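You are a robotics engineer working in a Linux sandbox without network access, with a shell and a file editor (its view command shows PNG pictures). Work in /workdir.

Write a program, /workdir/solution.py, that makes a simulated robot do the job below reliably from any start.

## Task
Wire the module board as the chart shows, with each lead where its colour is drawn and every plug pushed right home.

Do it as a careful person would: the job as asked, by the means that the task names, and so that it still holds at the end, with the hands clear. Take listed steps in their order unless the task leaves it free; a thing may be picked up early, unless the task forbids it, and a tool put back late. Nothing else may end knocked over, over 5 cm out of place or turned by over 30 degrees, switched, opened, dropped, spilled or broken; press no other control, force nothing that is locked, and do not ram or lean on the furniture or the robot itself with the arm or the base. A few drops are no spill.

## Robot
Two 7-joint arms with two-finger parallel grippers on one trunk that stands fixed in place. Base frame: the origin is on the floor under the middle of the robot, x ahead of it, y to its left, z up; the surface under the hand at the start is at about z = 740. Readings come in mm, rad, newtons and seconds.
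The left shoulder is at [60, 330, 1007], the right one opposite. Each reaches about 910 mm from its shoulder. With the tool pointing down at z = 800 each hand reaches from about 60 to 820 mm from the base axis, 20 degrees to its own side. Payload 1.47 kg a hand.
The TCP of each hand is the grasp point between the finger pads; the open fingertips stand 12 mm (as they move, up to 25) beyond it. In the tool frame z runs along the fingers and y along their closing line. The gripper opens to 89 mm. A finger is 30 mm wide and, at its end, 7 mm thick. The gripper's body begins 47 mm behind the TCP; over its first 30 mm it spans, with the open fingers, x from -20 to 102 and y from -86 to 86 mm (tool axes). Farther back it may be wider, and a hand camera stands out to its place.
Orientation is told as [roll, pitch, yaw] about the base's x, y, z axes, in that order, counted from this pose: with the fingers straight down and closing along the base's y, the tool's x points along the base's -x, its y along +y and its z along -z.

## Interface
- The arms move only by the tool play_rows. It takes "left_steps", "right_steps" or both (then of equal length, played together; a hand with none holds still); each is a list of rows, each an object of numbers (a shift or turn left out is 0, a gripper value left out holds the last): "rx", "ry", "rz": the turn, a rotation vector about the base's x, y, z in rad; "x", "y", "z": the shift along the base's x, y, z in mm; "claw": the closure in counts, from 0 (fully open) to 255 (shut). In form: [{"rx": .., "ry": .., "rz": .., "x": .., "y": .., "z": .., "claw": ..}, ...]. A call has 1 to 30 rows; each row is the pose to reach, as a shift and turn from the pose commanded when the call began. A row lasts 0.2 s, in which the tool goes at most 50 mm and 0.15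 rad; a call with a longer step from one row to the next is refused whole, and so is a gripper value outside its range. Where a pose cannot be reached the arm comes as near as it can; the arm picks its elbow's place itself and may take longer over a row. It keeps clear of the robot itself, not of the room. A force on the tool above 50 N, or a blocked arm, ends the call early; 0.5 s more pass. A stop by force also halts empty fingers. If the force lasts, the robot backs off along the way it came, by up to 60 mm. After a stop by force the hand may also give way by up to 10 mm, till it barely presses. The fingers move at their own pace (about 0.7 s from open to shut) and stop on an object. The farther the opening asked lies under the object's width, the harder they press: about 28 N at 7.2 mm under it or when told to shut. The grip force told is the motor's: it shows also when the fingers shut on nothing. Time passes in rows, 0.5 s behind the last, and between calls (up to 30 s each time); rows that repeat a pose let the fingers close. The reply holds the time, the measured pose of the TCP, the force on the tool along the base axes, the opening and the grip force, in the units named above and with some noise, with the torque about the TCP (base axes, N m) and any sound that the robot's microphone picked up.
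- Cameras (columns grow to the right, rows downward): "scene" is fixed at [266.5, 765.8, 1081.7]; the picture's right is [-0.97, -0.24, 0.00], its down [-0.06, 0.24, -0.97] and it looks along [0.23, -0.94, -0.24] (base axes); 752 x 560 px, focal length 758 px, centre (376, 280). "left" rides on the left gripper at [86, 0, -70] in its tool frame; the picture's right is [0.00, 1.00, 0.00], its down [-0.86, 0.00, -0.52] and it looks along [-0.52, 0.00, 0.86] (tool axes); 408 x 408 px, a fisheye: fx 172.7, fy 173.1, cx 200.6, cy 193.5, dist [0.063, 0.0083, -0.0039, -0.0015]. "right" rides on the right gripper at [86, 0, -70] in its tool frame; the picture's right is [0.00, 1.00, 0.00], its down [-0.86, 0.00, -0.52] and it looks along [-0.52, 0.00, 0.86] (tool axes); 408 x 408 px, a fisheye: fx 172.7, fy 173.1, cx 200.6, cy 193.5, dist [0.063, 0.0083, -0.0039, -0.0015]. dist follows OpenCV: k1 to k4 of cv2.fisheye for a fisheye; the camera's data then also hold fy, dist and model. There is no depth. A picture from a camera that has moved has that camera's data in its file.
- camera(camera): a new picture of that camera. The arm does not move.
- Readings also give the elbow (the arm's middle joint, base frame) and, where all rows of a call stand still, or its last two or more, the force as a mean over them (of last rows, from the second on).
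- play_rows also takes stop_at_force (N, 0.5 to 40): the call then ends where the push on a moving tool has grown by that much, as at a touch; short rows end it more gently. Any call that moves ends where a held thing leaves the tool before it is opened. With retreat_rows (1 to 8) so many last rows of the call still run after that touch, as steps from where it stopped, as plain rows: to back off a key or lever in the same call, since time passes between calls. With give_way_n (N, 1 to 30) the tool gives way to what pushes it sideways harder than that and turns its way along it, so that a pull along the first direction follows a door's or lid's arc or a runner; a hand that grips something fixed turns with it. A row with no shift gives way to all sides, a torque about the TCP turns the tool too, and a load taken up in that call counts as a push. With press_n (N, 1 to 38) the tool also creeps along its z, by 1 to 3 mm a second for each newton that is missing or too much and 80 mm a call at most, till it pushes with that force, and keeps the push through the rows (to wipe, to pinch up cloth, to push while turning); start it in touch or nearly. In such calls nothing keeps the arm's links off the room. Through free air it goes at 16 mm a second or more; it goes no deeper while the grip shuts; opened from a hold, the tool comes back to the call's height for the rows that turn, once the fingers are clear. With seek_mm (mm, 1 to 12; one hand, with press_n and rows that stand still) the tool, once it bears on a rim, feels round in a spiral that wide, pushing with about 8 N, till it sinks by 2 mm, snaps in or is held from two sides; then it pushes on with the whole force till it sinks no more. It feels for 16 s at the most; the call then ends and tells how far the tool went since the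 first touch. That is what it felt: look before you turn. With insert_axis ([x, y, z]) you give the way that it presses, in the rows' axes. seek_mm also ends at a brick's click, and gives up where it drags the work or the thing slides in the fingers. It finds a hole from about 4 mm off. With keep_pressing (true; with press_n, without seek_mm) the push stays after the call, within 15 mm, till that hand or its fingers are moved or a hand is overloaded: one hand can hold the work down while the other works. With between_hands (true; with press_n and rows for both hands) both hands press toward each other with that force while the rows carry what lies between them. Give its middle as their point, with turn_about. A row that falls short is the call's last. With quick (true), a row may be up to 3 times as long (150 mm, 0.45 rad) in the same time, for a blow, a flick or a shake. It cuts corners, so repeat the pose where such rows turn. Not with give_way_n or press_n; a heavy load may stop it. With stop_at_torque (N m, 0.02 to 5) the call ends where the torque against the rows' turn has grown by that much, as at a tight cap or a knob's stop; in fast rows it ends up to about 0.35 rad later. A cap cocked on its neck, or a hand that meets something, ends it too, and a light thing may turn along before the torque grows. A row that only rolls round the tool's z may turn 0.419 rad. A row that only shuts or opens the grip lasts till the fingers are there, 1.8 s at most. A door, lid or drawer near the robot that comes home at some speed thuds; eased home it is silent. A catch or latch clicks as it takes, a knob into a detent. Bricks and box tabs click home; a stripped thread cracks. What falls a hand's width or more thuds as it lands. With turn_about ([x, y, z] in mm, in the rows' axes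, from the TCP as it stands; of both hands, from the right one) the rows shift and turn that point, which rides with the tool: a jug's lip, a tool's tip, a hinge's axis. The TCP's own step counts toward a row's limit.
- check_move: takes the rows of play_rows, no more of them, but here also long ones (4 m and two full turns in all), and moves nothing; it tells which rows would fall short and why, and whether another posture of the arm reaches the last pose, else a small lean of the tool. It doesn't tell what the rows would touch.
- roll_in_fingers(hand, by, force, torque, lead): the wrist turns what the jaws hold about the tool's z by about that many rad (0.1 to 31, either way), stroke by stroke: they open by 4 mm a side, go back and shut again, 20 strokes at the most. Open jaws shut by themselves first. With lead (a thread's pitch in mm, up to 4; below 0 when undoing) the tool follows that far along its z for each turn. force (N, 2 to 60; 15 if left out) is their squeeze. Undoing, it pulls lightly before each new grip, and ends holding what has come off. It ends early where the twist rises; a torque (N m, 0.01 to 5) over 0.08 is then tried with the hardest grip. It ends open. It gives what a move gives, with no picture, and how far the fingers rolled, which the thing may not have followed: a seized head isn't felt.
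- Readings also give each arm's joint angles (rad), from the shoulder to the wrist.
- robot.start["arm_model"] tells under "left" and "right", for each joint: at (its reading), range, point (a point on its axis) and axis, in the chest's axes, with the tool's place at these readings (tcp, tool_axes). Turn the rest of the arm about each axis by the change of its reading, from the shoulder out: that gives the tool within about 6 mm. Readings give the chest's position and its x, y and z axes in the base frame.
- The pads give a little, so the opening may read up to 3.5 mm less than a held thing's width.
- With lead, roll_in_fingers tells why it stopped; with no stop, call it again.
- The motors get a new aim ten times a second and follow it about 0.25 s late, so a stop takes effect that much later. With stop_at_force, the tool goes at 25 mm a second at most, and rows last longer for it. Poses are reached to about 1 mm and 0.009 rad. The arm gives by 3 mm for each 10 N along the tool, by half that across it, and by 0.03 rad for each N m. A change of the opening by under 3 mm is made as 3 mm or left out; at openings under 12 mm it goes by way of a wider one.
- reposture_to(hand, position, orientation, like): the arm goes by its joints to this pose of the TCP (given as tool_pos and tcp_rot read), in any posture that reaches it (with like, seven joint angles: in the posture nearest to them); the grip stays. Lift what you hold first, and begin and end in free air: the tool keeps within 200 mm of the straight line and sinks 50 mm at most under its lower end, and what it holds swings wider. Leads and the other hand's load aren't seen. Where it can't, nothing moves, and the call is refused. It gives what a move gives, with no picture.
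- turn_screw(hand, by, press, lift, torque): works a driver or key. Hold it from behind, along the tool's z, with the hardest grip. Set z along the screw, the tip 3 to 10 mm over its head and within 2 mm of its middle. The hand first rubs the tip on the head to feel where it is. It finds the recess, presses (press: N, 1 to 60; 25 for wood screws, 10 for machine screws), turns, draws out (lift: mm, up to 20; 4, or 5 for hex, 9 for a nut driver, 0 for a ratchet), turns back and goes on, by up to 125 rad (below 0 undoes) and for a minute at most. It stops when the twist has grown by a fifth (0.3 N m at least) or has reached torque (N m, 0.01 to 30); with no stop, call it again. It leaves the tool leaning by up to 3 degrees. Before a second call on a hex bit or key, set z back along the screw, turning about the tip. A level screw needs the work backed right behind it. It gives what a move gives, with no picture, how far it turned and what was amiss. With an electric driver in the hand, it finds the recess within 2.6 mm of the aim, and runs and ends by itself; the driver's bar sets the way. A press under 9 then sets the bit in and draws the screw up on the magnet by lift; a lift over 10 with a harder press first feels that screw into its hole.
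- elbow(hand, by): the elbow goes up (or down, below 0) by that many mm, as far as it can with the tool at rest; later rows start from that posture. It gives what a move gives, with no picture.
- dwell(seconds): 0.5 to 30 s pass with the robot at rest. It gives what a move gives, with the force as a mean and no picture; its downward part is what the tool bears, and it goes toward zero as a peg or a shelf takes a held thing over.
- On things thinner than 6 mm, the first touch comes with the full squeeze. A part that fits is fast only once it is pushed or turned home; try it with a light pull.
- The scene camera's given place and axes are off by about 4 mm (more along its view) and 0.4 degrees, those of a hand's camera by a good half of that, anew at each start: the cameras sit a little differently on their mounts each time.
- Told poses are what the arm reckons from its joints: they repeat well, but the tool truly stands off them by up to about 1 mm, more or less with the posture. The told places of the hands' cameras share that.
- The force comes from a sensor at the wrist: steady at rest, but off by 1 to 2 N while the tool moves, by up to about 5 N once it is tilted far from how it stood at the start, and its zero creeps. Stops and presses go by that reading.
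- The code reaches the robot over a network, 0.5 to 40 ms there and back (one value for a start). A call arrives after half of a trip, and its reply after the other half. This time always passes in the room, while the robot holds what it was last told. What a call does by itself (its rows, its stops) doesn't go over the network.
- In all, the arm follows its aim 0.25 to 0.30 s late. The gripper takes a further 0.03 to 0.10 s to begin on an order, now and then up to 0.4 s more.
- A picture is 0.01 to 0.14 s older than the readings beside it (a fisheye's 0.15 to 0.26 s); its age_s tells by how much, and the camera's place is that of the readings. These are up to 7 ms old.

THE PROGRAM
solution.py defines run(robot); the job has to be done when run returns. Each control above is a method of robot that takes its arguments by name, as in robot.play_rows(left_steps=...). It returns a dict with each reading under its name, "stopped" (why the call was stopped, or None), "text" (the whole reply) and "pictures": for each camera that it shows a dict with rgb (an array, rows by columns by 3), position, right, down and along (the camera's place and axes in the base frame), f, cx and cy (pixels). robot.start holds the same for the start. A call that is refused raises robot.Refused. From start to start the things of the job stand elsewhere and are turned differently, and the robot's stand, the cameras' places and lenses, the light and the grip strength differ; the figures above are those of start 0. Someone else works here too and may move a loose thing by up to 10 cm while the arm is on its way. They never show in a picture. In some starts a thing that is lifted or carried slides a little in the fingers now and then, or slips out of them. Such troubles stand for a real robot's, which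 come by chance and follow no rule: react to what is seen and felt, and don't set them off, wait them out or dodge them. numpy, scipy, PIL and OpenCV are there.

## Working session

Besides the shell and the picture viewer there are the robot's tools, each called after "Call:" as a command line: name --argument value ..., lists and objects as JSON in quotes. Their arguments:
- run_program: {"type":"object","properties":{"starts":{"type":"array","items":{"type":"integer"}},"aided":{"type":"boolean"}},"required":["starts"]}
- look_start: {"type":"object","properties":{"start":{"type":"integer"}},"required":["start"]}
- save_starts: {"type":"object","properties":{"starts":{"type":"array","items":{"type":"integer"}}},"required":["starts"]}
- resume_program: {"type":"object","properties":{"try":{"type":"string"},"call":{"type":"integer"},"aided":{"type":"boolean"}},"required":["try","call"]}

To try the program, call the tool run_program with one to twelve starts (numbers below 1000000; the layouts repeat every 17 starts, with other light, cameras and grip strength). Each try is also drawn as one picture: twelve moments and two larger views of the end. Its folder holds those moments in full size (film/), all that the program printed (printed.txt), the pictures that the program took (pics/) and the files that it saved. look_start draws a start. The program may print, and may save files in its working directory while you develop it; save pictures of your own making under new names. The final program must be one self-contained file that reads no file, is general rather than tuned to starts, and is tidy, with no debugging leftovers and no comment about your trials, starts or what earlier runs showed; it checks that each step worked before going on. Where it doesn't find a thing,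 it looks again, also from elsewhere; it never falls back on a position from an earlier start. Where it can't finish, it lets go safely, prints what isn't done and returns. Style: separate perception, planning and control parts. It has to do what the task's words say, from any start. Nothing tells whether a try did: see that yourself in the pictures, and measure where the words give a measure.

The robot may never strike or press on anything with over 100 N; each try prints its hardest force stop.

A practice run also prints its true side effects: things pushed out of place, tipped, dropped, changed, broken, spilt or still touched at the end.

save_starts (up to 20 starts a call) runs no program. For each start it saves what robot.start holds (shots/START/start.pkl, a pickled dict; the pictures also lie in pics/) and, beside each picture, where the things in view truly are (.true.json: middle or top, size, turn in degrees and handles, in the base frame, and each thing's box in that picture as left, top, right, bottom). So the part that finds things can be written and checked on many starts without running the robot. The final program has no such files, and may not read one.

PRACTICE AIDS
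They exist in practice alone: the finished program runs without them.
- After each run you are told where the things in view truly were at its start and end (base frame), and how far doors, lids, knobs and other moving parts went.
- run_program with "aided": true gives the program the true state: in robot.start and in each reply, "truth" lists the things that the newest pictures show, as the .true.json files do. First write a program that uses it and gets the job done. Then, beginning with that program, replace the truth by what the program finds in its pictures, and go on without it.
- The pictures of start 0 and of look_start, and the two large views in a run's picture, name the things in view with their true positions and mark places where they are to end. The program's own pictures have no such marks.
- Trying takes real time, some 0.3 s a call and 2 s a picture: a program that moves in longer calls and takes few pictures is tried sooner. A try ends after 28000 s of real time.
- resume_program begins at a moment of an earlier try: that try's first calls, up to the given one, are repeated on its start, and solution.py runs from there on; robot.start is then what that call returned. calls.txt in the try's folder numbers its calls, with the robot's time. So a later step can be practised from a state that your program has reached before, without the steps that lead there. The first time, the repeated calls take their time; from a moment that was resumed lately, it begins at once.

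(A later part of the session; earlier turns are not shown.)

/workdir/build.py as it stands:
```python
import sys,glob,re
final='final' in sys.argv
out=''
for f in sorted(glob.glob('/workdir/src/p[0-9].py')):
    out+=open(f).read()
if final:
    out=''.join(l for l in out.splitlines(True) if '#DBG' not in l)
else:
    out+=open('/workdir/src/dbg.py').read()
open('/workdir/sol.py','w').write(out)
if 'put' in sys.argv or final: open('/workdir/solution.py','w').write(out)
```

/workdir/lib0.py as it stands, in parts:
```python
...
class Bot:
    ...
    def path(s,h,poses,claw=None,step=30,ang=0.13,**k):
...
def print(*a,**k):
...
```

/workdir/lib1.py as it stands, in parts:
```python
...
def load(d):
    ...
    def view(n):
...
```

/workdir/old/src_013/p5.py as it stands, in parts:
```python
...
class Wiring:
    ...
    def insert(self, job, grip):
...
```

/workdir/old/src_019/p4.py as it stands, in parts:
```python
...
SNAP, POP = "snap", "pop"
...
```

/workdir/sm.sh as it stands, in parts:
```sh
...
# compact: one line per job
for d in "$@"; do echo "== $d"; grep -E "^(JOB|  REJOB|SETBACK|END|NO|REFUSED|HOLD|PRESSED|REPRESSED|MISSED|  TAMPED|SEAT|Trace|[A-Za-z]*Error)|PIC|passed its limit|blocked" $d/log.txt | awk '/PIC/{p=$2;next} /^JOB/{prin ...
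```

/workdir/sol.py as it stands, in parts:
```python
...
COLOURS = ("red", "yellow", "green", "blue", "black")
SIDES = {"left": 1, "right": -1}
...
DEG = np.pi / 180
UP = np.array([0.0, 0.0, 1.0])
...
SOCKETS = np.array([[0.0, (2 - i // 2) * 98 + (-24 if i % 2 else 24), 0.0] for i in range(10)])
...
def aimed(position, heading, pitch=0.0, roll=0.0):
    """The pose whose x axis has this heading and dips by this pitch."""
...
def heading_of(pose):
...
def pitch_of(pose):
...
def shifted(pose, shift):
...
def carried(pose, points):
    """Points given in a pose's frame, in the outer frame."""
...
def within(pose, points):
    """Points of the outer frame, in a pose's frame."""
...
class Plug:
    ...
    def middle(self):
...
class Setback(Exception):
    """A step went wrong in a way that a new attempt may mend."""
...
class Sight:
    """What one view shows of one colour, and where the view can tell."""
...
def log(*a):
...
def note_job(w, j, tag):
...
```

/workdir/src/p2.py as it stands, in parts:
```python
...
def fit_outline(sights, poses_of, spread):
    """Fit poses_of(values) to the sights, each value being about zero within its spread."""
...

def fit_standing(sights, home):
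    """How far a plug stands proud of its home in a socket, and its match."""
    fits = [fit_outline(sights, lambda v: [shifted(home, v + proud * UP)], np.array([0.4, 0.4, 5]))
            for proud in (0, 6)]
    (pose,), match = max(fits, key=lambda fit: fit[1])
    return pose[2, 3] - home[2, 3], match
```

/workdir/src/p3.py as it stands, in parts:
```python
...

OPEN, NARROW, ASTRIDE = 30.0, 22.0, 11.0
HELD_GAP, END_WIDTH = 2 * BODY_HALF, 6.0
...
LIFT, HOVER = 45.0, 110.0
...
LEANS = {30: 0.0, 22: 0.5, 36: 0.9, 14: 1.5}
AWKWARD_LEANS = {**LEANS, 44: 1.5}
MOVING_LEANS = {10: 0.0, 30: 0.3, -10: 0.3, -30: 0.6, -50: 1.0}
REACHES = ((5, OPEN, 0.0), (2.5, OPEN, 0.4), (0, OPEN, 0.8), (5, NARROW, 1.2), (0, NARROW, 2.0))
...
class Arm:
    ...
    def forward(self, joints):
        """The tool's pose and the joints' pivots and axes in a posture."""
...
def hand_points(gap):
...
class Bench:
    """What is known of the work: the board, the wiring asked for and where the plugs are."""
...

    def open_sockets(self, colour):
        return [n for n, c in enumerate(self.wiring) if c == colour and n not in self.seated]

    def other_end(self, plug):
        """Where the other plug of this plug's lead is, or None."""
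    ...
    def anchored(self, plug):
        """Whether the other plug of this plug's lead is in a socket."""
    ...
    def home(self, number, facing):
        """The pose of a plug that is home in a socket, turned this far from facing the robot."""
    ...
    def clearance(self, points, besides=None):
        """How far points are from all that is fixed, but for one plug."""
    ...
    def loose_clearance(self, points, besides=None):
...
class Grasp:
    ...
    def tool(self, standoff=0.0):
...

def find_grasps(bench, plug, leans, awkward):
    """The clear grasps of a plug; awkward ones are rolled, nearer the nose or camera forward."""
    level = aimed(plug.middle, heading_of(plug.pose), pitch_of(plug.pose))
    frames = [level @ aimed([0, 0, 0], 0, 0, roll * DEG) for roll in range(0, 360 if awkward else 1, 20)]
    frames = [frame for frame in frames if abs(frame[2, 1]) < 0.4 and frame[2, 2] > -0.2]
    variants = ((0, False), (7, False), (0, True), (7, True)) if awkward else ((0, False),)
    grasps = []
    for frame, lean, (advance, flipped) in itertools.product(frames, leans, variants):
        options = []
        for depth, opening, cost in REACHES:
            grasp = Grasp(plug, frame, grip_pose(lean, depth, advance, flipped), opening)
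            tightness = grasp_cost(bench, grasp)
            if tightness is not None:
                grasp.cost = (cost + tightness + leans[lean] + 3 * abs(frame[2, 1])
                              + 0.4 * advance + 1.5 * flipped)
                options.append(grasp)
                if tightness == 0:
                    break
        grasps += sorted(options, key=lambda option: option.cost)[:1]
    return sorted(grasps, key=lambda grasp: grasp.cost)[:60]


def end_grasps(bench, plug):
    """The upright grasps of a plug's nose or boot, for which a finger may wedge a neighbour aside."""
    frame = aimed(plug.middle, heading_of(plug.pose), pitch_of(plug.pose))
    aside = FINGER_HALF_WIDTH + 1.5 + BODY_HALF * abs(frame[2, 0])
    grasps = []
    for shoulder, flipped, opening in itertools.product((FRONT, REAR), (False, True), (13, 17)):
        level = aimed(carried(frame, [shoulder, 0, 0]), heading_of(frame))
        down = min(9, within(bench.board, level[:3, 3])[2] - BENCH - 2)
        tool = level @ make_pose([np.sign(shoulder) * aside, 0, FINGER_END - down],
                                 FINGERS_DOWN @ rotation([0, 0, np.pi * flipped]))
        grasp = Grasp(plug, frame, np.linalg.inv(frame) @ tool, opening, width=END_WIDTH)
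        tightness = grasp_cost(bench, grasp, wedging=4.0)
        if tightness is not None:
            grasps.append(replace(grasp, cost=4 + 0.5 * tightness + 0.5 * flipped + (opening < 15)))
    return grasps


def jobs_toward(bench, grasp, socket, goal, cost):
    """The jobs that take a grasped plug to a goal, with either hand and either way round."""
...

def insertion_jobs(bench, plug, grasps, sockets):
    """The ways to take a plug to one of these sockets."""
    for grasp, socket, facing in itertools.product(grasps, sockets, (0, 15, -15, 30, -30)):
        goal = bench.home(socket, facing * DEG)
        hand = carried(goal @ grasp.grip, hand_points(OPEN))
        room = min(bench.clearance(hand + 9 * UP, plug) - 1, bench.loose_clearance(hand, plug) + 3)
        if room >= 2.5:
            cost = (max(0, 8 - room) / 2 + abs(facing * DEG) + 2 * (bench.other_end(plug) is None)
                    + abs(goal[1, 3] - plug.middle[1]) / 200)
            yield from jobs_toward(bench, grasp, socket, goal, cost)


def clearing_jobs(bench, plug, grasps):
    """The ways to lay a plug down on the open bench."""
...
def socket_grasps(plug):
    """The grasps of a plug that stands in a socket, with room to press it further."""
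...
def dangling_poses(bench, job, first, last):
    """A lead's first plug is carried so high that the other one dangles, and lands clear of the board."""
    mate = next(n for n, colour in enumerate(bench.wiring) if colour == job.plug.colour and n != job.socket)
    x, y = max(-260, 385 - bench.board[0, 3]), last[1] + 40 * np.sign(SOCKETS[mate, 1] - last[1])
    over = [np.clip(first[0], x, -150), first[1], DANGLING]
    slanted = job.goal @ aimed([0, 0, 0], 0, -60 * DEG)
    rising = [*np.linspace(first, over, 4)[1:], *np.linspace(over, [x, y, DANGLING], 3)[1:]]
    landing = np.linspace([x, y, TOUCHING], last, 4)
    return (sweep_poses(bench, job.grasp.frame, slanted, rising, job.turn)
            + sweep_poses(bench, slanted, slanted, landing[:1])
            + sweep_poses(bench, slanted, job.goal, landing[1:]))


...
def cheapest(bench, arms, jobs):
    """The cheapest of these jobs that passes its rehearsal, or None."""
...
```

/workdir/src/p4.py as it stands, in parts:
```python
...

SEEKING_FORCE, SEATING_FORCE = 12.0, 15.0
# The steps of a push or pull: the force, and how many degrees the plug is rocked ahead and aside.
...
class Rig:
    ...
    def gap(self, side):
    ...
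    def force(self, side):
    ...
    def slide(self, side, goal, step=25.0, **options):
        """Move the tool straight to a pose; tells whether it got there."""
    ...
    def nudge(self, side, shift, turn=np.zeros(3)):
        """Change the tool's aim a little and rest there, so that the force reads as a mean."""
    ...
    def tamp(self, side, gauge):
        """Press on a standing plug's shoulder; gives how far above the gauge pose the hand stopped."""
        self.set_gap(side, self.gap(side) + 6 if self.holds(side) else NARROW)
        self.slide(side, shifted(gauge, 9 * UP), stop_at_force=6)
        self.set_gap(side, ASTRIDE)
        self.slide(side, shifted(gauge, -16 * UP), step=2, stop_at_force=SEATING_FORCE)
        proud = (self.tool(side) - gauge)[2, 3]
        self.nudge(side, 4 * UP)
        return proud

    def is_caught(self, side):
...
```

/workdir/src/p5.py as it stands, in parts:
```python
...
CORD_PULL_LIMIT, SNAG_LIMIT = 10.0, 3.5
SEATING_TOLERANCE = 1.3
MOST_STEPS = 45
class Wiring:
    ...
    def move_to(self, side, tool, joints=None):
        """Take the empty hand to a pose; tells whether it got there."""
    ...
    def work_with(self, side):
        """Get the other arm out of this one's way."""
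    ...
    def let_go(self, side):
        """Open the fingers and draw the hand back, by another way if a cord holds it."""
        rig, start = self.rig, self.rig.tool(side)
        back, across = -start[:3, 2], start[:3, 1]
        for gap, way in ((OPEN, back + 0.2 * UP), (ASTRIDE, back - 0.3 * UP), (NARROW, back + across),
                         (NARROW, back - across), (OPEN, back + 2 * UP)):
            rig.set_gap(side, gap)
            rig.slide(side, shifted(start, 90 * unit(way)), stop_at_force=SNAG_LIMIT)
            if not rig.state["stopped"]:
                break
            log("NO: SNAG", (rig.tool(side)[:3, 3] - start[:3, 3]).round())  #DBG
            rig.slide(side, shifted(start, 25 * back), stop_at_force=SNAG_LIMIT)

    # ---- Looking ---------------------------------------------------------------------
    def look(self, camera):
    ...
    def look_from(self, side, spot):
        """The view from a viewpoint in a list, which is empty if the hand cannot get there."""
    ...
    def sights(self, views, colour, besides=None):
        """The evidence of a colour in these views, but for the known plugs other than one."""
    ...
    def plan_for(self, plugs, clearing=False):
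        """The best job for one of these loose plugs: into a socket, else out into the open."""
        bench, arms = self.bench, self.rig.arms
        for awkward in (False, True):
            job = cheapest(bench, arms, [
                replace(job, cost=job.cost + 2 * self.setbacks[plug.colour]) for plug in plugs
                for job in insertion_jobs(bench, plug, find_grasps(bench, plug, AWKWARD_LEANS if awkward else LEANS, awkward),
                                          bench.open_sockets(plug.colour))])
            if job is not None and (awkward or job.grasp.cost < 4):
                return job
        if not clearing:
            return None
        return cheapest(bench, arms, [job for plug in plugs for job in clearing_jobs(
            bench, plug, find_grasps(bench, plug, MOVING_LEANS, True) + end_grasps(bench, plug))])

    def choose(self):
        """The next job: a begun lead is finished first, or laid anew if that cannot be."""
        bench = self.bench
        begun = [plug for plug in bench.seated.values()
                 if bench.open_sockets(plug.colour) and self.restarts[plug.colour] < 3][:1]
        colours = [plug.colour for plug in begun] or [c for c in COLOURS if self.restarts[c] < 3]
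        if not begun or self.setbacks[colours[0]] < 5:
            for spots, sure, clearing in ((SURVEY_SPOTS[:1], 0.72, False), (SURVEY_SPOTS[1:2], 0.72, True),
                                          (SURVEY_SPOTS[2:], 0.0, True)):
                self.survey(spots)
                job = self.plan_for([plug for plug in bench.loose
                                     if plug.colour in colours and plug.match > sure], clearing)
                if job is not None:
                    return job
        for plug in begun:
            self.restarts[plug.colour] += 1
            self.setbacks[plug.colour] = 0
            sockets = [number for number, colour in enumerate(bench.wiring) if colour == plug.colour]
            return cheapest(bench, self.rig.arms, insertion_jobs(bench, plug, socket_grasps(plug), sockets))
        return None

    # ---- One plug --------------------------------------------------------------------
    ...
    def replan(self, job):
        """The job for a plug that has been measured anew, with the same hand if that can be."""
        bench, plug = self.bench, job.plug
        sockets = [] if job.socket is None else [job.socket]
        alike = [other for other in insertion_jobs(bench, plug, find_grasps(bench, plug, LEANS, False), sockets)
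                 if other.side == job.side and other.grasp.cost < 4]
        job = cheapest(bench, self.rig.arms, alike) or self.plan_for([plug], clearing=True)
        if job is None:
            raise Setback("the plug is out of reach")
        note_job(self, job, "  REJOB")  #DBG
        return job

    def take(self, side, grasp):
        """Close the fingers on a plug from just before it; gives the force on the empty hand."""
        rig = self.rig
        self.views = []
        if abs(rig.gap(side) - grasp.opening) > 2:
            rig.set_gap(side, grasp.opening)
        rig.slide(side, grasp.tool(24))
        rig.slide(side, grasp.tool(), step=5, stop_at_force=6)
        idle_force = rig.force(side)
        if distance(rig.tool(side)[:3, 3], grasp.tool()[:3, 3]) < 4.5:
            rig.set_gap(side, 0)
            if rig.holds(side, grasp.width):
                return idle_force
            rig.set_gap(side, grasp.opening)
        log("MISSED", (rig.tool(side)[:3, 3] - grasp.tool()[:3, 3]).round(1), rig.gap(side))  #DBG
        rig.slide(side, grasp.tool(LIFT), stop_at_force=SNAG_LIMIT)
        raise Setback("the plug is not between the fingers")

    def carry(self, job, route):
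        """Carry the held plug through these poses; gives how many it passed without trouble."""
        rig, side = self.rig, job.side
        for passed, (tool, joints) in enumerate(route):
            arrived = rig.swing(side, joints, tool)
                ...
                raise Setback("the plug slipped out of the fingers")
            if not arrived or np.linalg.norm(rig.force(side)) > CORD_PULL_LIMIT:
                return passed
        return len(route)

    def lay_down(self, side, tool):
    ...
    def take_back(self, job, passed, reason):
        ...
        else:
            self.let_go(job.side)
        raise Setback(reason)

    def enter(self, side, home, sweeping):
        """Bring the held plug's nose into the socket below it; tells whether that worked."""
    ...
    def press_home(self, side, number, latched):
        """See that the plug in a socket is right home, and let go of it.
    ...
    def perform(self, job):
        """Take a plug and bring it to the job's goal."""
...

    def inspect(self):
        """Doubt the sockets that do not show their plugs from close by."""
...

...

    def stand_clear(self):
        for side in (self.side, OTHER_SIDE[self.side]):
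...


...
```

View /workdir/v/m.png

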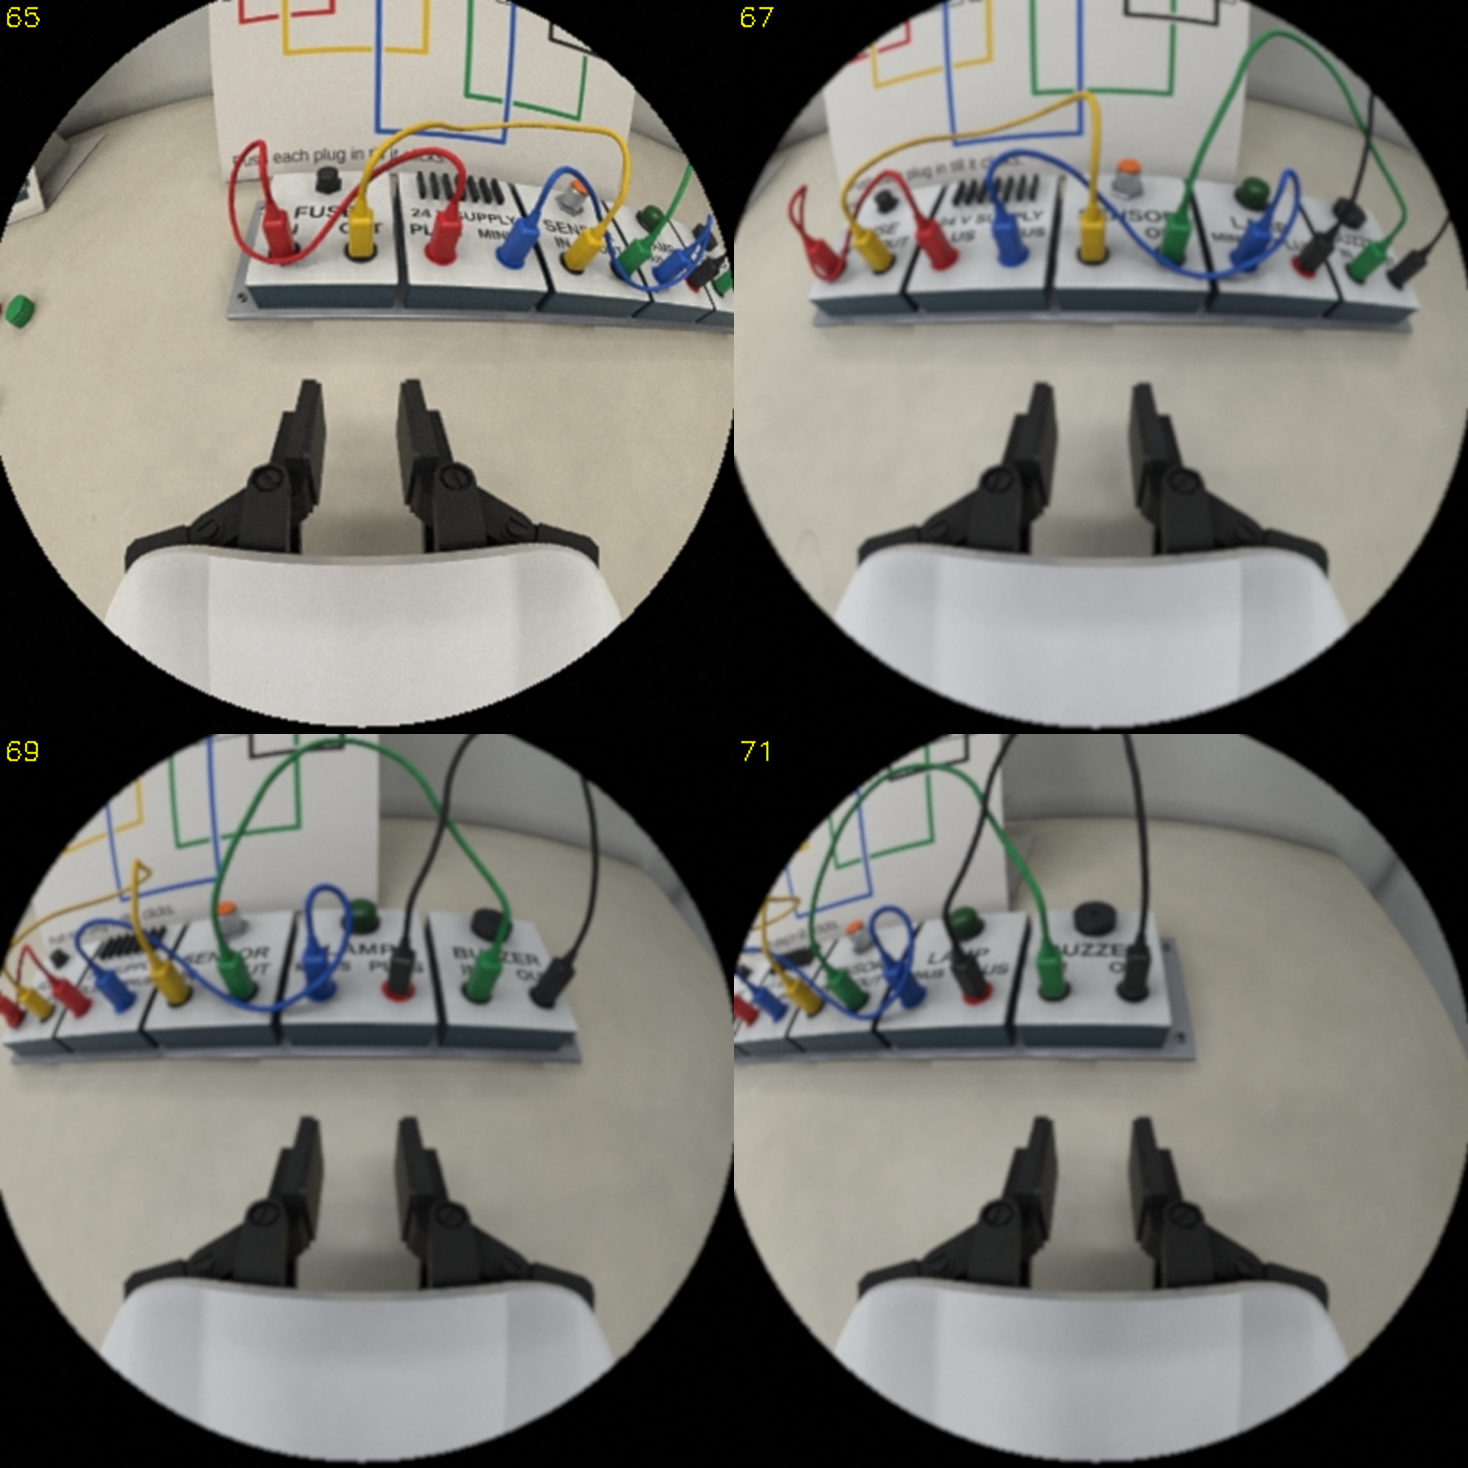

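```bash
cd /workdir && python3 - <<'EOF'
import re
def sub(f,a,b,n=1):
    s=open(f).read(); assert s.count(a)>=1,(f,a); open(f,'w').write(s.replace(a,b) if n==0 else s.replace(a,b,n))
p3,p4,p5='src/p3.py','src/p4.py','src/p5.py'
sub(p3,'OPEN, NARROW, ASTRIDE = 30.0, 22.0, 11.0','OPEN, NARROW, ASTRIDE = 30.0, 22.0, 9.0')
sub(p3,'''AWKWARD_LEANS = {**LEANS, 44: 1.5}
''','''STEEPER_LEANS = {**LEANS, 44: 1.5}
''')
sub(p3,'''def find_grasps(bench, plug, leans, awkward):
    """The clear grasps of a plug; awkward ones are rolled, nearer the nose or camera forward."""
    level = aimed(plug.middle, heading_of(plug.pose), pitch_of(plug.pose))
    frames = [level @ aimed([0, 0, 0], 0, 0, roll * DEG) for roll in range(0, 360 if awkward else 1, 20)]
''','''def find_grasps(bench, plug, leans, rolled=False, awkward=False):
    """The clear grasps of a plug; awkward ones are nearer the nose or have the camera forward."""
    level = aimed(plug.middle, heading_of(plug.pose), pitch_of(plug.pose))
    frames = [level @ aimed([0, 0, 0], 0, 0, roll * DEG) for roll in range(0, 360 if rolled else 1, 20)]
''')
sub(p3,'''def insertion_jobs(bench, plug, grasps, sockets):
    """The ways to take a plug to one of these sockets."""
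    for grasp, socket, facing in itertools.product(grasps, sockets, (0, 15, -15, 30, -30)):
        goal = bench.home(socket, facing * DEG)
        hand = carried(goal @ grasp.grip, hand_points(OPEN))
        room = min(bench.clearance(hand + 9 * UP, plug) - 1, bench.loose_clearance(hand, plug) + 3)
        if room >= 2.5:
            cost = (max(0, 8 - room) / 2 + abs(facing * DEG) + 2 * (bench.other_end(plug) is None)
                    + abs(goal[1, 3] - plug.middle[1]) / 200)
            yield from jobs_toward(bench, grasp, socket, goal, cost)
''','''def landing_place(bench, colour, socket, goal):
    """The cost and the y, in the board's frame, of letting down a lead's free end clear of the others."""
    own, mate = (SOCKETS[n, 1] for n in sorted(bench.sockets_of(colour), key=lambda n: n != socket))
    others = np.array([within(bench.board, plug.middle)[1] for plug in bench.loose if plug.colour != colour])
    offsets = np.arange(-100, 101, 20)
    resting = own + 0.75 * offsets + 65 * (goal[:3, 2] @ bench.board[:3, 1]) * -1
    costs = (2.5 * np.exp(-((resting[:, None] - others) / 45) ** 2).sum(axis=1)
             + np.abs(offsets - 40 * np.sign(mate - own)) / 100 + np.maximum(0, np.abs(resting) - 240) / 30)
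    return costs.min(), own + offsets[costs.argmin()]


def insertion_jobs(bench, plug, grasps, sockets):
    """The ways to take a plug to one of these sockets."""
    for socket, facing in itertools.product(sockets, (0, 15, -15, 30, -30)):
        goal = bench.home(socket, facing * DEG)
        cost = abs(facing * DEG) + abs(goal[1, 3] - plug.middle[1]) / 200 + 2 * (bench.other_end(plug) is None)
        if not bench.anchored(plug):
            cost += landing_place(bench, plug.colour, socket, goal)[0]
        for grasp in grasps:
            hand = carried(goal @ grasp.grip, hand_points(OPEN))
            room = min(bench.clearance(hand + 9 * UP, plug) - 1, bench.loose_clearance(hand, plug) + 3)
            if room >= 2.5:
                yield from jobs_toward(bench, grasp, socket, goal, cost + max(0, 8 - room) / 2)
''')
sub(p3,'''    def open_sockets(self, colour):
        return [n for n, c in enumerate(self.wiring) if c == colour and n not in self.seated]
''','''    def sockets_of(self, colour):
        return [number for number, wanted in enumerate(self.wiring) if wanted == colour]

    def open_sockets(self, colour):
        return [number for number in self.sockets_of(colour) if number not in self.seated]
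''')
sub(p3,'''    mate = next(n for n, colour in enumerate(bench.wiring) if colour == job.plug.colour and n != job.socket)
    x, y = max(-260, 385 - bench.board[0, 3]), last[1] + 40 * np.sign(SOCKETS[mate, 1] - last[1])
''','''    x = max(-260, 385 - bench.board[0, 3])
    y = landing_place(bench, job.plug.colour, job.socket, job.goal)[1]
''')
sub(p4,'SEEKING_FORCE, SEATING_FORCE = 12.0, 15.0','SEEKING_FORCE, TAMPING_FORCE = 12.0, 7.0')
sub(p4,'''        self.slide(side, shifted(gauge, -16 * UP), step=2, stop_at_force=SEATING_FORCE)
        proud = (self.tool(side) - gauge)[2, 3]
        self.nudge(side, 4 * UP)
        return proud
''','''        self.slide(side, shifted(gauge, -9 * UP), step=1.2, stop_at_force=TAMPING_FORCE)
        return (self.tool(side) - gauge)[2, 3] if self.gap(side) < HELD_GAP - 2 else np.inf
''')
sub(p5,'SEATING_TOLERANCE = 1.3','SEATING_TOLERANCE = 1.5')
sub(p5,'''            log("NO: SNAG", (rig.tool(side)[:3, 3] - start[:3, 3]).round())  #DBG
''','''            log("NO: SNAG", (rig.tool(side)[:3, 3] - start[:3, 3]).round())  #DBG
            self.unsure.update(self.bench.seated)
''')
sub(p5,'''        for awkward in (False, True):
            job = cheapest(bench, arms, [
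                replace(job, cost=job.cost + 2 * self.setbacks[plug.colour]) for plug in plugs
                for job in insertion_jobs(bench, plug, find_grasps(bench, plug, AWKWARD_LEANS if awkward else LEANS, awkward),
                                          bench.open_sockets(plug.colour))])
            if job is not None and (awkward or job.grasp.cost < 4):
                return job
        if not clearing:
            return None
        return cheapest(bench, arms, [job for plug in plugs for job in clearing_jobs(
            bench, plug, find_grasps(bench, plug, MOVING_LEANS, True) + end_grasps(bench, plug))])
''','''        for leans, rolled in ((LEANS, False), (STEEPER_LEANS, True)):
            job = cheapest(bench, arms, [
                replace(job, cost=job.cost + 2 * self.setbacks[plug.colour]) for plug in plugs
                for job in insertion_jobs(bench, plug, clean(find_grasps(bench, plug, leans, rolled)),
                                          bench.open_sockets(plug.colour))])
            if job is not None:
                return job
        if not clearing:
            return None
        return cheapest(bench, arms, [job for plug in plugs for job in clearing_jobs(
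            bench, plug, find_grasps(bench, plug, MOVING_LEANS, True, True) + end_grasps(bench, plug))])
''')
sub(p3,'''def end_grasps(bench, plug):''','''def clean(grasps):
    """Those grasps that promise an exact enough hold for plugging in."""
    return [grasp for grasp in grasps if grasp.cost < 4]


def end_grasps(bench, plug):''')
sub(p5,'''            sockets = [number for number, colour in enumerate(bench.wiring) if colour == plug.colour]
            return cheapest(bench, self.rig.arms, insertion_jobs(bench, plug, socket_grasps(plug), sockets))
''','''            return cheapest(bench, self.rig.arms,
                            insertion_jobs(bench, plug, socket_grasps(plug), bench.sockets_of(plug.colour)))
''')
sub(p5,'''        alike = [other for other in insertion_jobs(bench, plug, find_grasps(bench, plug, LEANS, False), sockets)
                 if other.side == job.side and other.grasp.cost < 4]
''','''        alike = [other for other in insertion_jobs(bench, plug, clean(find_grasps(bench, plug, LEANS)), sockets)
                 if other.side == job.side]
''')
sub(p5,'''            if not arrived or np.linalg.norm(rig.force(side)) > CORD_PULL_LIMIT:
                return passed
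''','''            if not arrived or np.linalg.norm(rig.force(side)) > CORD_PULL_LIMIT:
                self.unsure.update(self.bench.seated)
                return passed
''')
sub(p5,'''            self.let_go(job.side)
            raise Setback("the plug did not come up with the hand")
''','''            self.let_go(job.side)
            self.unsure.update(bench.seated)
            raise Setback("the plug did not come up with the hand")
''')
sub(p5,'''        idle_force = rig.force(side)
        if not self.enter(side, home, False):
''','''        idle_force = rig.force(side)
        self.unsure.add(job.socket)
        if not self.enter(side, home, False):
''')
s=open(p5).read()
a=s.index('    def inspect(self):'); b=s.index('    def stand_clear(self):')
s=s[:a]+'''    def feel_again(self, number):
        """Press the plug in a socket home once more, and strike it off if the socket proves empty."""
        plug = self.bench.seated[number]
        grasp = socket_grasps(plug)[0]
        self.unsure.add(number)
        for side in sorted(SIDES, key=lambda side: -SIDES[side] * plug.middle[1]):
            self.work_with(side)
            if self.move_to(side, grasp.tool(LIFT + 15)):
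                self.press_home(side, number, True)
                log("REPRESSED", number, number not in self.unsure, number in self.bench.seated)  #DBG
                self.views = []
                return

    def inspect(self, numbers):
        """Look at these sockets from close by, and feel those that are not as they were thought to be."""
        bench, odd = self.bench, {}
        for group in np.array_split(np.arange(len(SOCKETS)), 4):
            if chosen := sorted(set(group.tolist()) & set(numbers)):
                y = SOCKETS[chosen, 1].mean()
                side = "left" if carried(bench.board, [0, y, 0])[1] > 0 else "right"
                views = self.look_from(side, (-120, y, 70, 0, 55, 180)) + [self.look("scene")]
                for number in chosen:
                    plug = bench.seated.get(number) or Plug(bench.wiring[number], bench.home(number, 0))
                    match = standing_match(self.sights(views, plug.colour, plug), plug.pose)
                    log("SEAT", number, plug.colour, int(number in bench.seated), round(match, 2))  #DBG
                    if (match > 0.48) != (number in bench.seated):
                        odd[number] = plug
        bench.seated.update(odd)
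        bench.loose = [plug for plug in bench.loose if all(plug.colour != other.colour for other in odd.values())]
        for number in odd:
            self.feel_again(number)
        self.unsure &= set(bench.seated)

    def attempt(self, job):
        """Perform a job, and find out how things stand if it went wrong."""
        note_job(self, job, "JOB")  #DBG
        try:
            self.perform(job)
        except Setback as setback:
            log("SETBACK", setback)  #DBG
            self.setbacks[job.plug.colour] += 1
        if self.rig.popped:
            log("NO: POP heard")  #DBG
            self.rig.popped = False
            self.unsure.update(range(len(SOCKETS)))
            self.inspect(self.unsure)
        self.inspect(self.unsure - set(self.bench.seated))

    def wire(self):
        """Work until every socket has its plug and has passed inspection, or nothing more helps."""
        bench = self.bench
        for _ in range(MOST_STEPS):
            job = self.choose() if len(bench.seated) < len(SOCKETS) else None
            if job is not None:
                self.attempt(job)
                continue
            count = len(bench.seated)
            self.inspect(range(len(SOCKETS)))
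            for number in sorted(self.unsure):
                if number in bench.seated:
                    self.feel_again(number)
            if len(bench.seated) == len(SOCKETS):
                return
            if len(bench.seated) == count:
                self.restarts.update(c for c in COLOURS if bench.open_sockets(c))
                if all(self.restarts[c] >= 3 for c in COLOURS if bench.open_sockets(c)):
                    return
            self.views, self.focus = [], -self.focus

'''+s[b:]
open(p5,'w').write(s)
s=open('src/p2.py').read()
a=s.index('def fit_standing(')
s=s[:a]+'''def standing_match(sights, home):
    """How well the sights agree with a plug that stands in a socket, whether home or not."""
    return max(fit_outline(sights, lambda v: [shifted(home, v + proud * UP)], np.array([0.4, 0.4, 5]))[1]
               for proud in (0, 8))
'''
open('src/p2.py','w').write(s)
EOF
cat lib1.py; python3 build.py; python3 - <<'EOF'
import sys; sys.path.insert(0,'/workdir')
import numpy as np, sol as S
b=S.Bench(np.eye(4))
for f in (0,30):
    g=b.home(3,f*S.DEG); print(f,g[:3,:3].round(2), np.arctan2(g[0,1],-g[1,1])/S.DEG); sl=g@S.aimed([0,0,0],0,-60*S.DEG); print('tail',-sl[:3,0].round(2))
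EOF
```

```text
import sys,pickle,glob,cv2,numpy as np
sys.path.insert(0,'/workdir')
import sol as S
from mont import mont
class FakeRobot:
    def __init__(s,start): s.start=start
def load(d):
    board,mounts,whites,start=pickle.load(open(d+'/state.pkl','rb'))
    rig=S.Rig(FakeRobot(start))
    def view(n):
        c,p,st,T=pickle.load(open(f'{d}/v{int(n):03d}.pkl','rb')); p=dict(p); p['rgb']=cv2.imdecode(p['rgb'],1)
        rig.state=st; v=S.View(c,p,rig.outline()); v.remount(mounts[c]); v.truth=T; v.state=st
        return v
    return board,mounts,whites,rig,view
def crop(v,point,half_mm=45,size=300,draw=()):
    c=v.project(np.array(point)); h=half_mm/v.pixel_size(np.array(point)); k=size/2/h
    M=np.array([[k,0,size/2-k*c[0]],[0,k,size/2-k*c[1]]])
    im=cv2.warpAffine(v.rgb.astype(np.uint8),M,(size,size),flags=cv2.INTER_CUBIC)[...,::-1].copy()
    for pts,col in draw:
        px=v.project(pts)*k+M[:,2]
        cv2.polylines(im,[(cv2.convexHull(px.astype(np.float32))*8).round().astype(np.int32)],True,col,1,cv2.LINE_AA,3)
    return im
0 [[-0. -0. -1.]
 [ 0. -1.  0.]
 [-1.  0.  0.]] -7.016709298534876e-15
tail [ 0.87 -0.    0.5 ]
30 [[-0.    0.5  -0.87]
 [-0.   -0.87 -0.5 ]
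 [-1.    0.    0.  ]] 29.999999999999986
tail [0.75 0.43 0.5 ]
```

```bash
cd /workdir && python3 - <<'EOF'
f='src/p3.py'; s=open(f).read()
s=s.replace("resting = own + 0.75 * offsets + 65 * (goal[:3, 2] @ bench.board[:3, 1]) * -1","resting = own + 0.75 * offsets - 65 * goal[:3, 2] @ bench.board[:3, 1]")
open(f,'w').write(s)
EOF
python3 build.py put; cat > t15.py <<'EOF'
from lib1 import *
W=('red','yellow','red','blue','yellow','green','blue','black','green','black')
for d in ('025_start10','025_start2','025_start13','019_start1'):
    board,mounts,whites,rig,view=load('runs/'+d); b=S.Bench(board)
    out=[]
    for n in range(10):
        vs=[view(7 if n<5 else 11),view(12)]
        out.append('%.2f'%S.standing_match([S.Sight(v,W[n],whites[v.camera],board) for v in vs if v.camera in whites],b.home(n,0)))
    print(d,[v.camera for v in vs],out)
EOF
python3 t15.py
```

```text
025_start10 ['right', 'scene'] ['0.00', '0.00', '0.00', '0.00', '0.00', '0.00', '0.00', '0.03', '0.00', '0.01']
025_start2 ['right', 'scene'] ['0.00', '0.00', '0.00', '0.00', '0.00', '0.00', '0.00', '0.17', '0.00', '0.03']
025_start13 ['right', 'scene'] ['0.00', '0.00', '0.00', '0.00', '0.00', '0.00', '0.00', '0.17', '0.00', '0.08']
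019_start1 ['right', 'scene'] ['0.00', '0.00', '0.00', '0.00', '0.00', '0.00', '0.00', '0.07', '0.00', '0.00']
```

```bash
cd /workdir && sed -i 's/(match > 0.48) != /(match > 0.42) != /' src/p5.py && python3 build.py put && sed -i 's/ S%s:%s\/%s",$2,$4,$5/ S%s:%s\/%s",$2,$4,$5/' sm.sh && python3 -m pyflakes sol.py 2>/dev/null | head
```

```text
(no output)
```

Call:
run_program --starts '[0,3,6,7,8,9,11,12]' --aided true

```text
start 0: the program ran to its end; ended at 1137 s after 804 calls; force stops 1, the hardest at 58 N; side effects: none; picture: runs/027_start0/film.png
truly, at the start (base frame, mm): red lead middle [431.0, 213.0, 743.0]; red plug middle [535.0, 213.0, 747.0], turned -103.0 degrees; red plug middle [524.0, 168.0, 747.0], turned -103.0 degrees; yellow lead middle [456.0, -147.0, 743.0]; yellow plug middle [559.0, -138.0, 747.0], turned -98.0 degrees; yellow plug middle [553.0, -184.0, 747.0], turned -98.0 degrees; green lead middle [430.0, -316.0, 743.0]; green plug middle [500.0, -241.0, 747.0], turned -56.0 degrees; green plug middle [526.0, -279.0, 747.0], turned -56.0 degrees; black lead middle [425.0, 76.0, 743.0]; black plug middle [521.0, 112.0, 747.0], turned -83.0 degrees; black plug middle [527.0, 66.0, 747.0], turned -83.0 degrees; blue lead middle [463.0, -2.0, 743.0]; blue plug middle [565.0, 8.0, 747.0], turned -97.0 degrees; blue plug middle [559.0, -37.0, 747.0], turned -97.0 degrees
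truly, at the end (base frame, mm): red lead middle [704.0, 121.0, 849.0]; red plug middle [652.0, 72.0, 788.0], turned -165.0 degrees; red plug middle [652.0, 170.0, 788.0], turned 76.0 degrees; yellow lead middle [663.0, 36.0, 810.0]; yellow plug middle [652.0, -26.0, 788.0], turned 90.0 degrees; yellow plug middle [652.0, 122.0, 788.0], turned 0.0 degrees; green lead middle [652.0, -164.0, 871.0]; green plug middle [652.0, -74.0, 788.0], turned 90.0 degrees; green plug middle [652.0, -222.0, 788.0], turned 75.0 degrees; black lead middle [705.0, -213.0, 827.0]; black plug middle [652.0, -270.0, 788.0], turned -179.0 degrees; black plug middle [652.0, -172.0, 788.0], turned 106.0 degrees; blue lead middle [687.0, -49.0, 848.0]; blue plug middle [652.0, 24.0, 788.0], turned 90.0 degrees; blue plug middle [652.0, -124.0, 788.0], turned 90.0 degrees; spacer pillar middle [447.0, 475.0, 762.0], turned -90.0 degrees
The board is wired.

start 3: the program ran to its end; ended at 936 s after 624 calls; force stops 0; side effects: none; picture: runs/027_start3/film.png
truly, at the start (base frame, mm): red lead middle [361.0, 349.0, 743.0]; red plug middle [463.0, 334.0, 747.0], turned -111.0 degrees; red plug middle [447.0, 291.0, 747.0], turned -111.0 degrees; yellow lead middle [354.0, -18.0, 743.0]; yellow plug middle [445.0, 30.0, 747.0], turned -75.0 degrees; yellow plug middle [457.0, -14.0, 747.0], turned -75.0 degrees; green lead middle [407.0, -161.0, 743.0]; green plug middle [498.0, -112.0, 747.0], turned -74.0 degrees; green plug middle [510.0, -156.0, 747.0], turned -74.0 degrees; black lead middle [414.0, 268.0, 743.0]; black plug middle [514.0, 239.0, 747.0], turned -122.0 degrees; black plug middle [490.0, 200.0, 747.0], turned -122.0 degrees; blue lead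 middle [381.0, 140.0, 743.0]; blue plug middle [484.0, 144.0, 747.0], turned -101.0 degrees; blue plug middle [475.0, 99.0, 747.0], turned -101.0 degrees; thumb nut middle [487.0, 625.0, 747.0], turned -90.0 degrees
truly, at the end (base frame, mm): red lead middle [615.0, 297.0, 812.0]; red plug middle [602.0, 320.0, 788.0], turned 60.0 degrees; red plug middle [602.0, 222.0, 788.0], turned 60.0 degrees; yellow lead middle [613.0, 184.0, 810.0]; yellow plug middle [602.0, 124.0, 788.0], turned 91.0 degrees; yellow plug middle [602.0, 272.0, 788.0], turned 29.0 degrees; green lead middle [641.0, 7.0, 864.0]; green plug middle [602.0, -72.0, 788.0], turned 120.0 degrees; green plug middle [602.0, 76.0, 788.0], turned 105.0 degrees; black lead middle [648.0, -58.0, 857.0]; black plug middle [602.0, -120.0, 788.0], turned 129.0 degrees; black plug middle [602.0, -22.0, 788.0], turned 90.0 degrees; blue lead middle [636.0, 96.0, 863.0]; blue plug middle [602.0, 174.0, 788.0], turned 60.0 degrees; blue plug middle [602.0, 26.0, 788.0], turned 0.0 degrees; spacer pillar middle [397.0, 625.0, 762.0], turned -90.0 degrees
The board is wired.

start 6: the program ran to its end; ended at 976 s after 661 calls; force stops 0; side effects: none; picture: runs/027_start6/film.png
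truly, at the start (base frame, mm): red lead middle [371.0, 322.0, 743.0]; red plug middle [474.0, 331.0, 747.0], turned -98.0 degrees; red plug middle [467.0, 285.0, 747.0], turned -98.0 degrees; yellow lead middle [384.0, -25.0, 745.0]; yellow plug middle [480.0, 20.0, 747.0], turned -77.0 degrees; yellow plug middle [484.0, -25.0, 747.0], turned -76.0 degrees; green lead middle [401.0, -92.0, 744.0]; green plug middle [501.0, -112.0, 747.0], turned -114.0 degrees; green plug middle [484.0, -155.0, 747.0], turned -116.0 degrees; black lead middle [378.0, 212.0, 743.0]; black plug middle [481.0, 214.0, 747.0], turned -102.0 degrees; black plug middle [472.0, 169.0, 747.0], turned -102.0 degrees; blue lead middle [409.0, 73.0, 743.0]; blue plug middle [501.0, 120.0, 747.0], turned -76.0 degrees; blue plug middle [512.0, 76.0, 747.0], turned -76.0 degrees; spacer pillar middle [397.0, 625.0, 762.0], turned -90.0 degrees
truly, at the end (base frame, mm): red lead middle [646.0, 271.0, 851.0]; red plug middle [602.0, 320.0, 788.0], turned 59.0 degrees; red plug middle [602.0, 222.0, 788.0], turned 105.0 degrees; yellow lead middle [633.0, 195.0, 836.0]; yellow plug middle [602.0, 124.0, 788.0], turned 77.0 degrees; yellow plug middle [602.0, 272.0, 788.0], turned 17.0 degrees; green lead middle [649.0, -7.0, 836.0]; green plug middle [602.0, -72.0, 788.0], turned 73.0 degrees; green plug middle [602.0, 76.0, 788.0], turned 15.0 degrees; black lead middle [644.0, -49.0, 842.0]; black plug middle [602.0, -120.0, 788.0], turned -180.0 degrees; black plug middle [602.0, -22.0, 788.0], turned 90.0 degrees; blue lead middle [621.0, 100.0, 859.0]; blue plug middle [602.0, 174.0, 788.0], turned 179.0 degrees; blue plug middle [602.0, 26.0, 788.0], turned 91.0 degrees; spacer pillar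 middle [397.0, 625.0, 762.0], turned -90.0 degrees
The board is wired.

start 7: the program ran to its end; ended at 951 s after 664 calls; force stops 0; side effects: none; picture: runs/027_start7/film.png
truly, at the start (base frame, mm): red lead middle [518.0, 297.0, 743.0]; red plug middle [620.0, 312.0, 747.0], turned -95.0 degrees; red plug middle [617.0, 266.0, 747.0], turned -95.0 degrees; yellow lead middle [460.0, -5.0, 743.0]; yellow plug middle [562.0, 10.0, 747.0], turned -95.0 degrees; yellow plug middle [559.0, -36.0, 747.0], turned -95.0 degrees; green lead middle [512.0, -167.0, 743.0]; green plug middle [598.0, -111.0, 747.0], turned -70.0 degrees; green plug middle [614.0, -154.0, 747.0], turned -70.0 degrees; black lead middle [471.0, 234.0, 743.0]; black plug middle [573.0, 226.0, 747.0], turned -108.0 degrees; black plug middle [559.0, 182.0, 747.0], turned -108.0 degrees; blue lead middle [482.0, 127.0, 743.0]; blue plug middle [584.0, 115.0, 747.0], turned -110.0 degrees; blue plug middle [568.0, 72.0, 747.0], turned -110.0 degrees
truly, at the end (base frame, mm): red lead middle [737.0, 277.0, 862.0]; red plug middle [702.0, 320.0, 788.0], turned 105.0 degrees; red plug middle [702.0, 222.0, 788.0], turned 0.0 degrees; yellow lead middle [707.0, 203.0, 828.0]; yellow plug middle [702.0, 124.0, 788.0], turned 90.0 degrees; yellow plug middle [702.0, 272.0, 788.0], turned 15.0 degrees; green lead middle [751.0, 3.0, 838.0]; green plug middle [702.0, 76.0, 788.0], turned -133.0 degrees; green plug middle [702.0, -72.0, 788.0], turned 90.0 degrees; black lead middle [710.0, -48.0, 816.0]; black plug middle [702.0, -120.0, 788.0], turned -109.0 degrees; black plug middle [702.0, -23.0, 791.0], turned 94.0 degrees; blue lead middle [738.0,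 102.0, 859.0]; blue plug middle [702.0, 174.0, 788.0], turned -180.0 degrees; blue plug middle [702.0, 26.0, 788.0], turned 106.0 degrees
The board is wired.

start 8: the program ran to its end; ended at 811 s after 548 calls; force stops 0; side effects: none; picture: runs/027_start8/film.png
truly, at the start (base frame, mm): red lead middle [447.0, 304.0, 743.0]; red plug middle [543.0, 341.0, 747.0], turned -82.0 degrees; red plug middle [549.0, 295.0, 747.0], turned -82.0 degrees; yellow lead middle [403.0, 31.0, 757.0]; yellow plug middle [504.0, 18.0, 747.0], turned -165.0 degrees; yellow plug middle [491.0, -13.0, 748.0], turned -28.0 degrees; green lead middle [435.0, -85.0, 743.0]; green plug middle [537.0, -92.0, 747.0], turned -105.0 degrees; green plug middle [525.0, -135.0, 747.0], turned -107.0 degrees; black lead middle [422.0, 234.0, 743.0]; black plug middle [523.0, 255.0, 747.0], turned -91.0 degrees; black plug middle [521.0, 209.0, 747.0], turned -91.0 degrees; blue lead middle [432.0, 98.0, 743.0]; blue plug middle [529.0, 133.0, 747.0], turned -83.0 degrees; blue plug middle [535.0, 87.0, 747.0], turned -83.0 degrees
truly, at the end (base frame, mm): red lead middle [661.0, 301.0, 813.0]; red plug middle [652.0, 320.0, 788.0], turned 90.0 degrees; red plug middle [652.0, 222.0, 788.0], turned 1.0 degrees; yellow lead middle [662.0, 188.0, 812.0]; yellow plug middle [652.0, 272.0, 788.0], turned 180.0 degrees; yellow plug middle [652.0, 124.0, 789.0], turned 164.0 degrees; green lead middle [684.0, 4.0, 871.0]; green plug middle [652.0, -72.0, 788.0], turned 88.0 degrees; green plug middle [652.0, 76.0, 788.0], turned 90.0 degrees; black lead middle [666.0, -64.0, 814.0]; black plug middle [652.0, -120.0, 788.0], turned -180.0 degrees; black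 plug middle [652.0, -22.0, 788.0], turned 91.0 degrees; blue lead middle [676.0, 103.0, 858.0]; blue plug middle [652.0, 174.0, 788.0], turned 91.0 degrees; blue plug middle [652.0, 26.0, 788.0], turned 89.0 degrees
The board is wired.

start 9: the program ran to its end; ended at 823 s after 549 calls; force stops 0; side effects: none; picture: runs/027_start9/film.png
truly, at the start (base frame, mm): red lead middle [473.0, 228.0, 743.0]; red plug middle [573.0, 202.0, 747.0], turned -117.0 degrees; red plug middle [552.0, 162.0, 747.0], turned -117.0 degrees; yellow lead middle [474.0, -139.0, 743.0]; yellow plug middle [576.0, -122.0, 747.0], turned -93.0 degrees; yellow plug middle [573.0, -168.0, 747.0], turned -93.0 degrees; green lead middle [401.0, -268.0, 743.0]; green plug middle [493.0, -222.0, 747.0], turned -76.0 degrees; green plug middle [503.0, -267.0, 747.0], turned -76.0 degrees; black lead middle [425.0, 67.0, 743.0]; black plug middle [520.0, 108.0, 747.0], turned -80.0 degrees; black plug middle [528.0, 62.0, 747.0], turned -80.0 degrees; blue lead middle [427.0, -6.0, 743.0]; blue plug middle [529.0, -17.0, 747.0], turned -109.0 degrees; blue plug middle [514.0, -60.0, 747.0], turned -109.0 degrees; spacer pillar middle [447.0, 475.0, 762.0], turned -90.0 degrees
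truly, at the end (base frame, mm): red lead middle [655.0, 151.0, 816.0]; red plug middle [652.0, 170.0, 788.0], turned 121.0 degrees; red plug middle [652.0, 72.0, 788.0], turned -14.0 degrees; yellow lead middle [654.0, 49.0, 826.0]; yellow plug middle [652.0, -26.0, 788.0], turned 89.0 degrees; yellow plug middle [652.0, 122.0, 788.0], turned 0.0 degrees; green lead middle [649.0, -174.0, 814.0]; green plug middle [652.0, -74.0, 788.0], turned 165.0 degrees; green plug middle [652.0, -222.0, 791.0], turned 102.0 degrees; black lead middle [665.0, -213.0, 815.0]; black plug middle [652.0, -270.0, 788.0], turned -179.0 degrees; black plug middle [652.0, -172.0, 788.0], turned 104.0 degrees; blue lead middle [669.0, -50.0, 864.0]; blue plug middle [652.0, 24.0, 788.0], turned 91.0 degrees; blue plug middle [652.0, -124.0, 788.0], turned 65.0 degrees; spacer pillar middle [447.0, 475.0, 762.0], turned -90.0 degrees
The board is wired.

start 11: the program ran to its end; ended at 1173 s after 784 calls; force stops 0; side effects: none; picture: runs/027_start11/film.png
truly, at the start (base frame, mm): red lead middle [533.0, 303.0, 743.0]; red plug middle [636.0, 294.0, 747.0], turned -108.0 degrees; red plug middle [622.0, 250.0, 747.0], turned -108.0 degrees; yellow lead middle [521.0, -61.0, 743.0]; yellow plug middle [625.0, -66.0, 747.0], turned -108.0 degrees; yellow plug middle [611.0, -111.0, 747.0], turned -105.0 degrees; green lead middle [471.0, -215.0, 743.0]; green plug middle [558.0, -160.0, 747.0], turned -71.0 degrees; green plug middle [573.0, -203.0, 747.0], turned -71.0 degrees; black lead middle [517.0, 140.0, 743.0]; black plug middle [618.0, 124.0, 747.0], turned -112.0 degrees; black plug middle [601.0, 81.0, 747.0], turned -112.0 degrees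; blue lead middle [521.0, 4.0, 743.0]; blue plug middle [619.0, 33.0, 747.0], turned -85.0 degrees; blue plug middle [624.0, -12.0, 747.0], turned -90.0 degrees
truly, at the end (base frame, mm): red lead middle [708.0, 171.0, 814.0]; red plug middle [702.0, 122.0, 788.0], turned -123.0 degrees; red plug middle [702.0, 220.0, 788.0], turned 104.0 degrees; yellow lead middle [742.0, 92.0, 827.0]; yellow plug middle [702.0, 24.0, 788.0], turned 89.0 degrees; yellow plug middle [702.0, 172.0, 788.0], turned 0.0 degrees; green lead middle [689.0, -110.0, 823.0]; green plug middle [702.0, -24.0, 789.0], turned 175.0 degrees; green plug middle [702.0, -172.0, 788.0], turned 59.0 degrees; black lead middle [746.0, -168.0, 866.0]; black plug middle [702.0, -220.0, 788.0], turned 75.0 degrees; black plug middle [702.0, -122.0, 788.0], turned 90.0 degrees; blue lead middle [747.0, -5.0, 851.0]; blue plug middle [702.0, 74.0, 788.0], turned 76.0 degrees; blue plug middle [702.0, -74.0, 788.0], turned -90.0 degrees; spacer pillar middle [497.0, 525.0, 762.0], turned -90.0 degrees
The board is wired.

start 12: the program ran to its end; ended at 901 s after 615 calls; force stops 0; side effects: none; picture: runs/027_start12/film.png
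truly, at the start (base frame, mm): red lead middle [382.0, 250.0, 743.0]; red plug middle [485.0, 264.0, 747.0], turned -95.0 degrees; red plug middle [480.0, 218.0, 747.0], turned -95.0 degrees; yellow lead middle [377.0, -121.0, 743.0]; yellow plug middle [476.0, -89.0, 747.0], turned -85.0 degrees; yellow plug middle [480.0, -135.0, 747.0], turned -85.0 degrees; green lead middle [351.0, -239.0, 743.0]; green plug middle [440.0, -188.0, 747.0], turned -73.0 degrees; green plug middle [453.0, -232.0, 747.0], turned -73.0 degrees; black lead middle [359.0, 38.0, 744.0]; black plug middle [431.0, 111.0, 747.0], turned -59.0 degrees; black plug middle [455.0, 72.0, 747.0], turned -58.0 degrees; blue lead middle [393.0, 8.0, 744.0]; blue plug middle [501.0, -3.0, 747.0], turned -107.0 degrees; blue plug middle [474.0, -47.0, 747.0], turned -107.0 degrees
truly, at the end (base frame, mm): red lead middle [657.0, 182.0, 828.0]; red plug middle [602.0, 122.0, 788.0], turned 126.0 degrees; red plug middle [602.0, 220.0, 788.0], turned 106.0 degrees; yellow lead middle [614.0, 85.0, 812.0]; yellow plug middle [602.0, 24.0, 788.0], turned 89.0 degrees; yellow plug middle [602.0, 172.0, 788.0], turned 13.0 degrees; green lead middle [620.0, -99.0, 864.0]; green plug middle [602.0, -24.0, 788.0], turned 90.0 degrees; green plug middle [602.0, -172.0, 788.0], turned 74.0 degrees; black lead middle [614.0, -170.0, 813.0]; black plug middle [602.0, -220.0, 788.0], turned -179.0 degrees; black plug middle [602.0, -122.0, 788.0], turned 90.0 degrees; blue lead middle [621.0, 5.0, 872.0]; blue plug middle [602.0, 74.0, 788.0], turned 179.0 degrees; blue plug middle [602.0, -74.0, 788.0], turned 120.0 degrees; spacer pillar middle [397.0, 525.0, 762.0], turned -90.0 degrees
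The board is wired.
```

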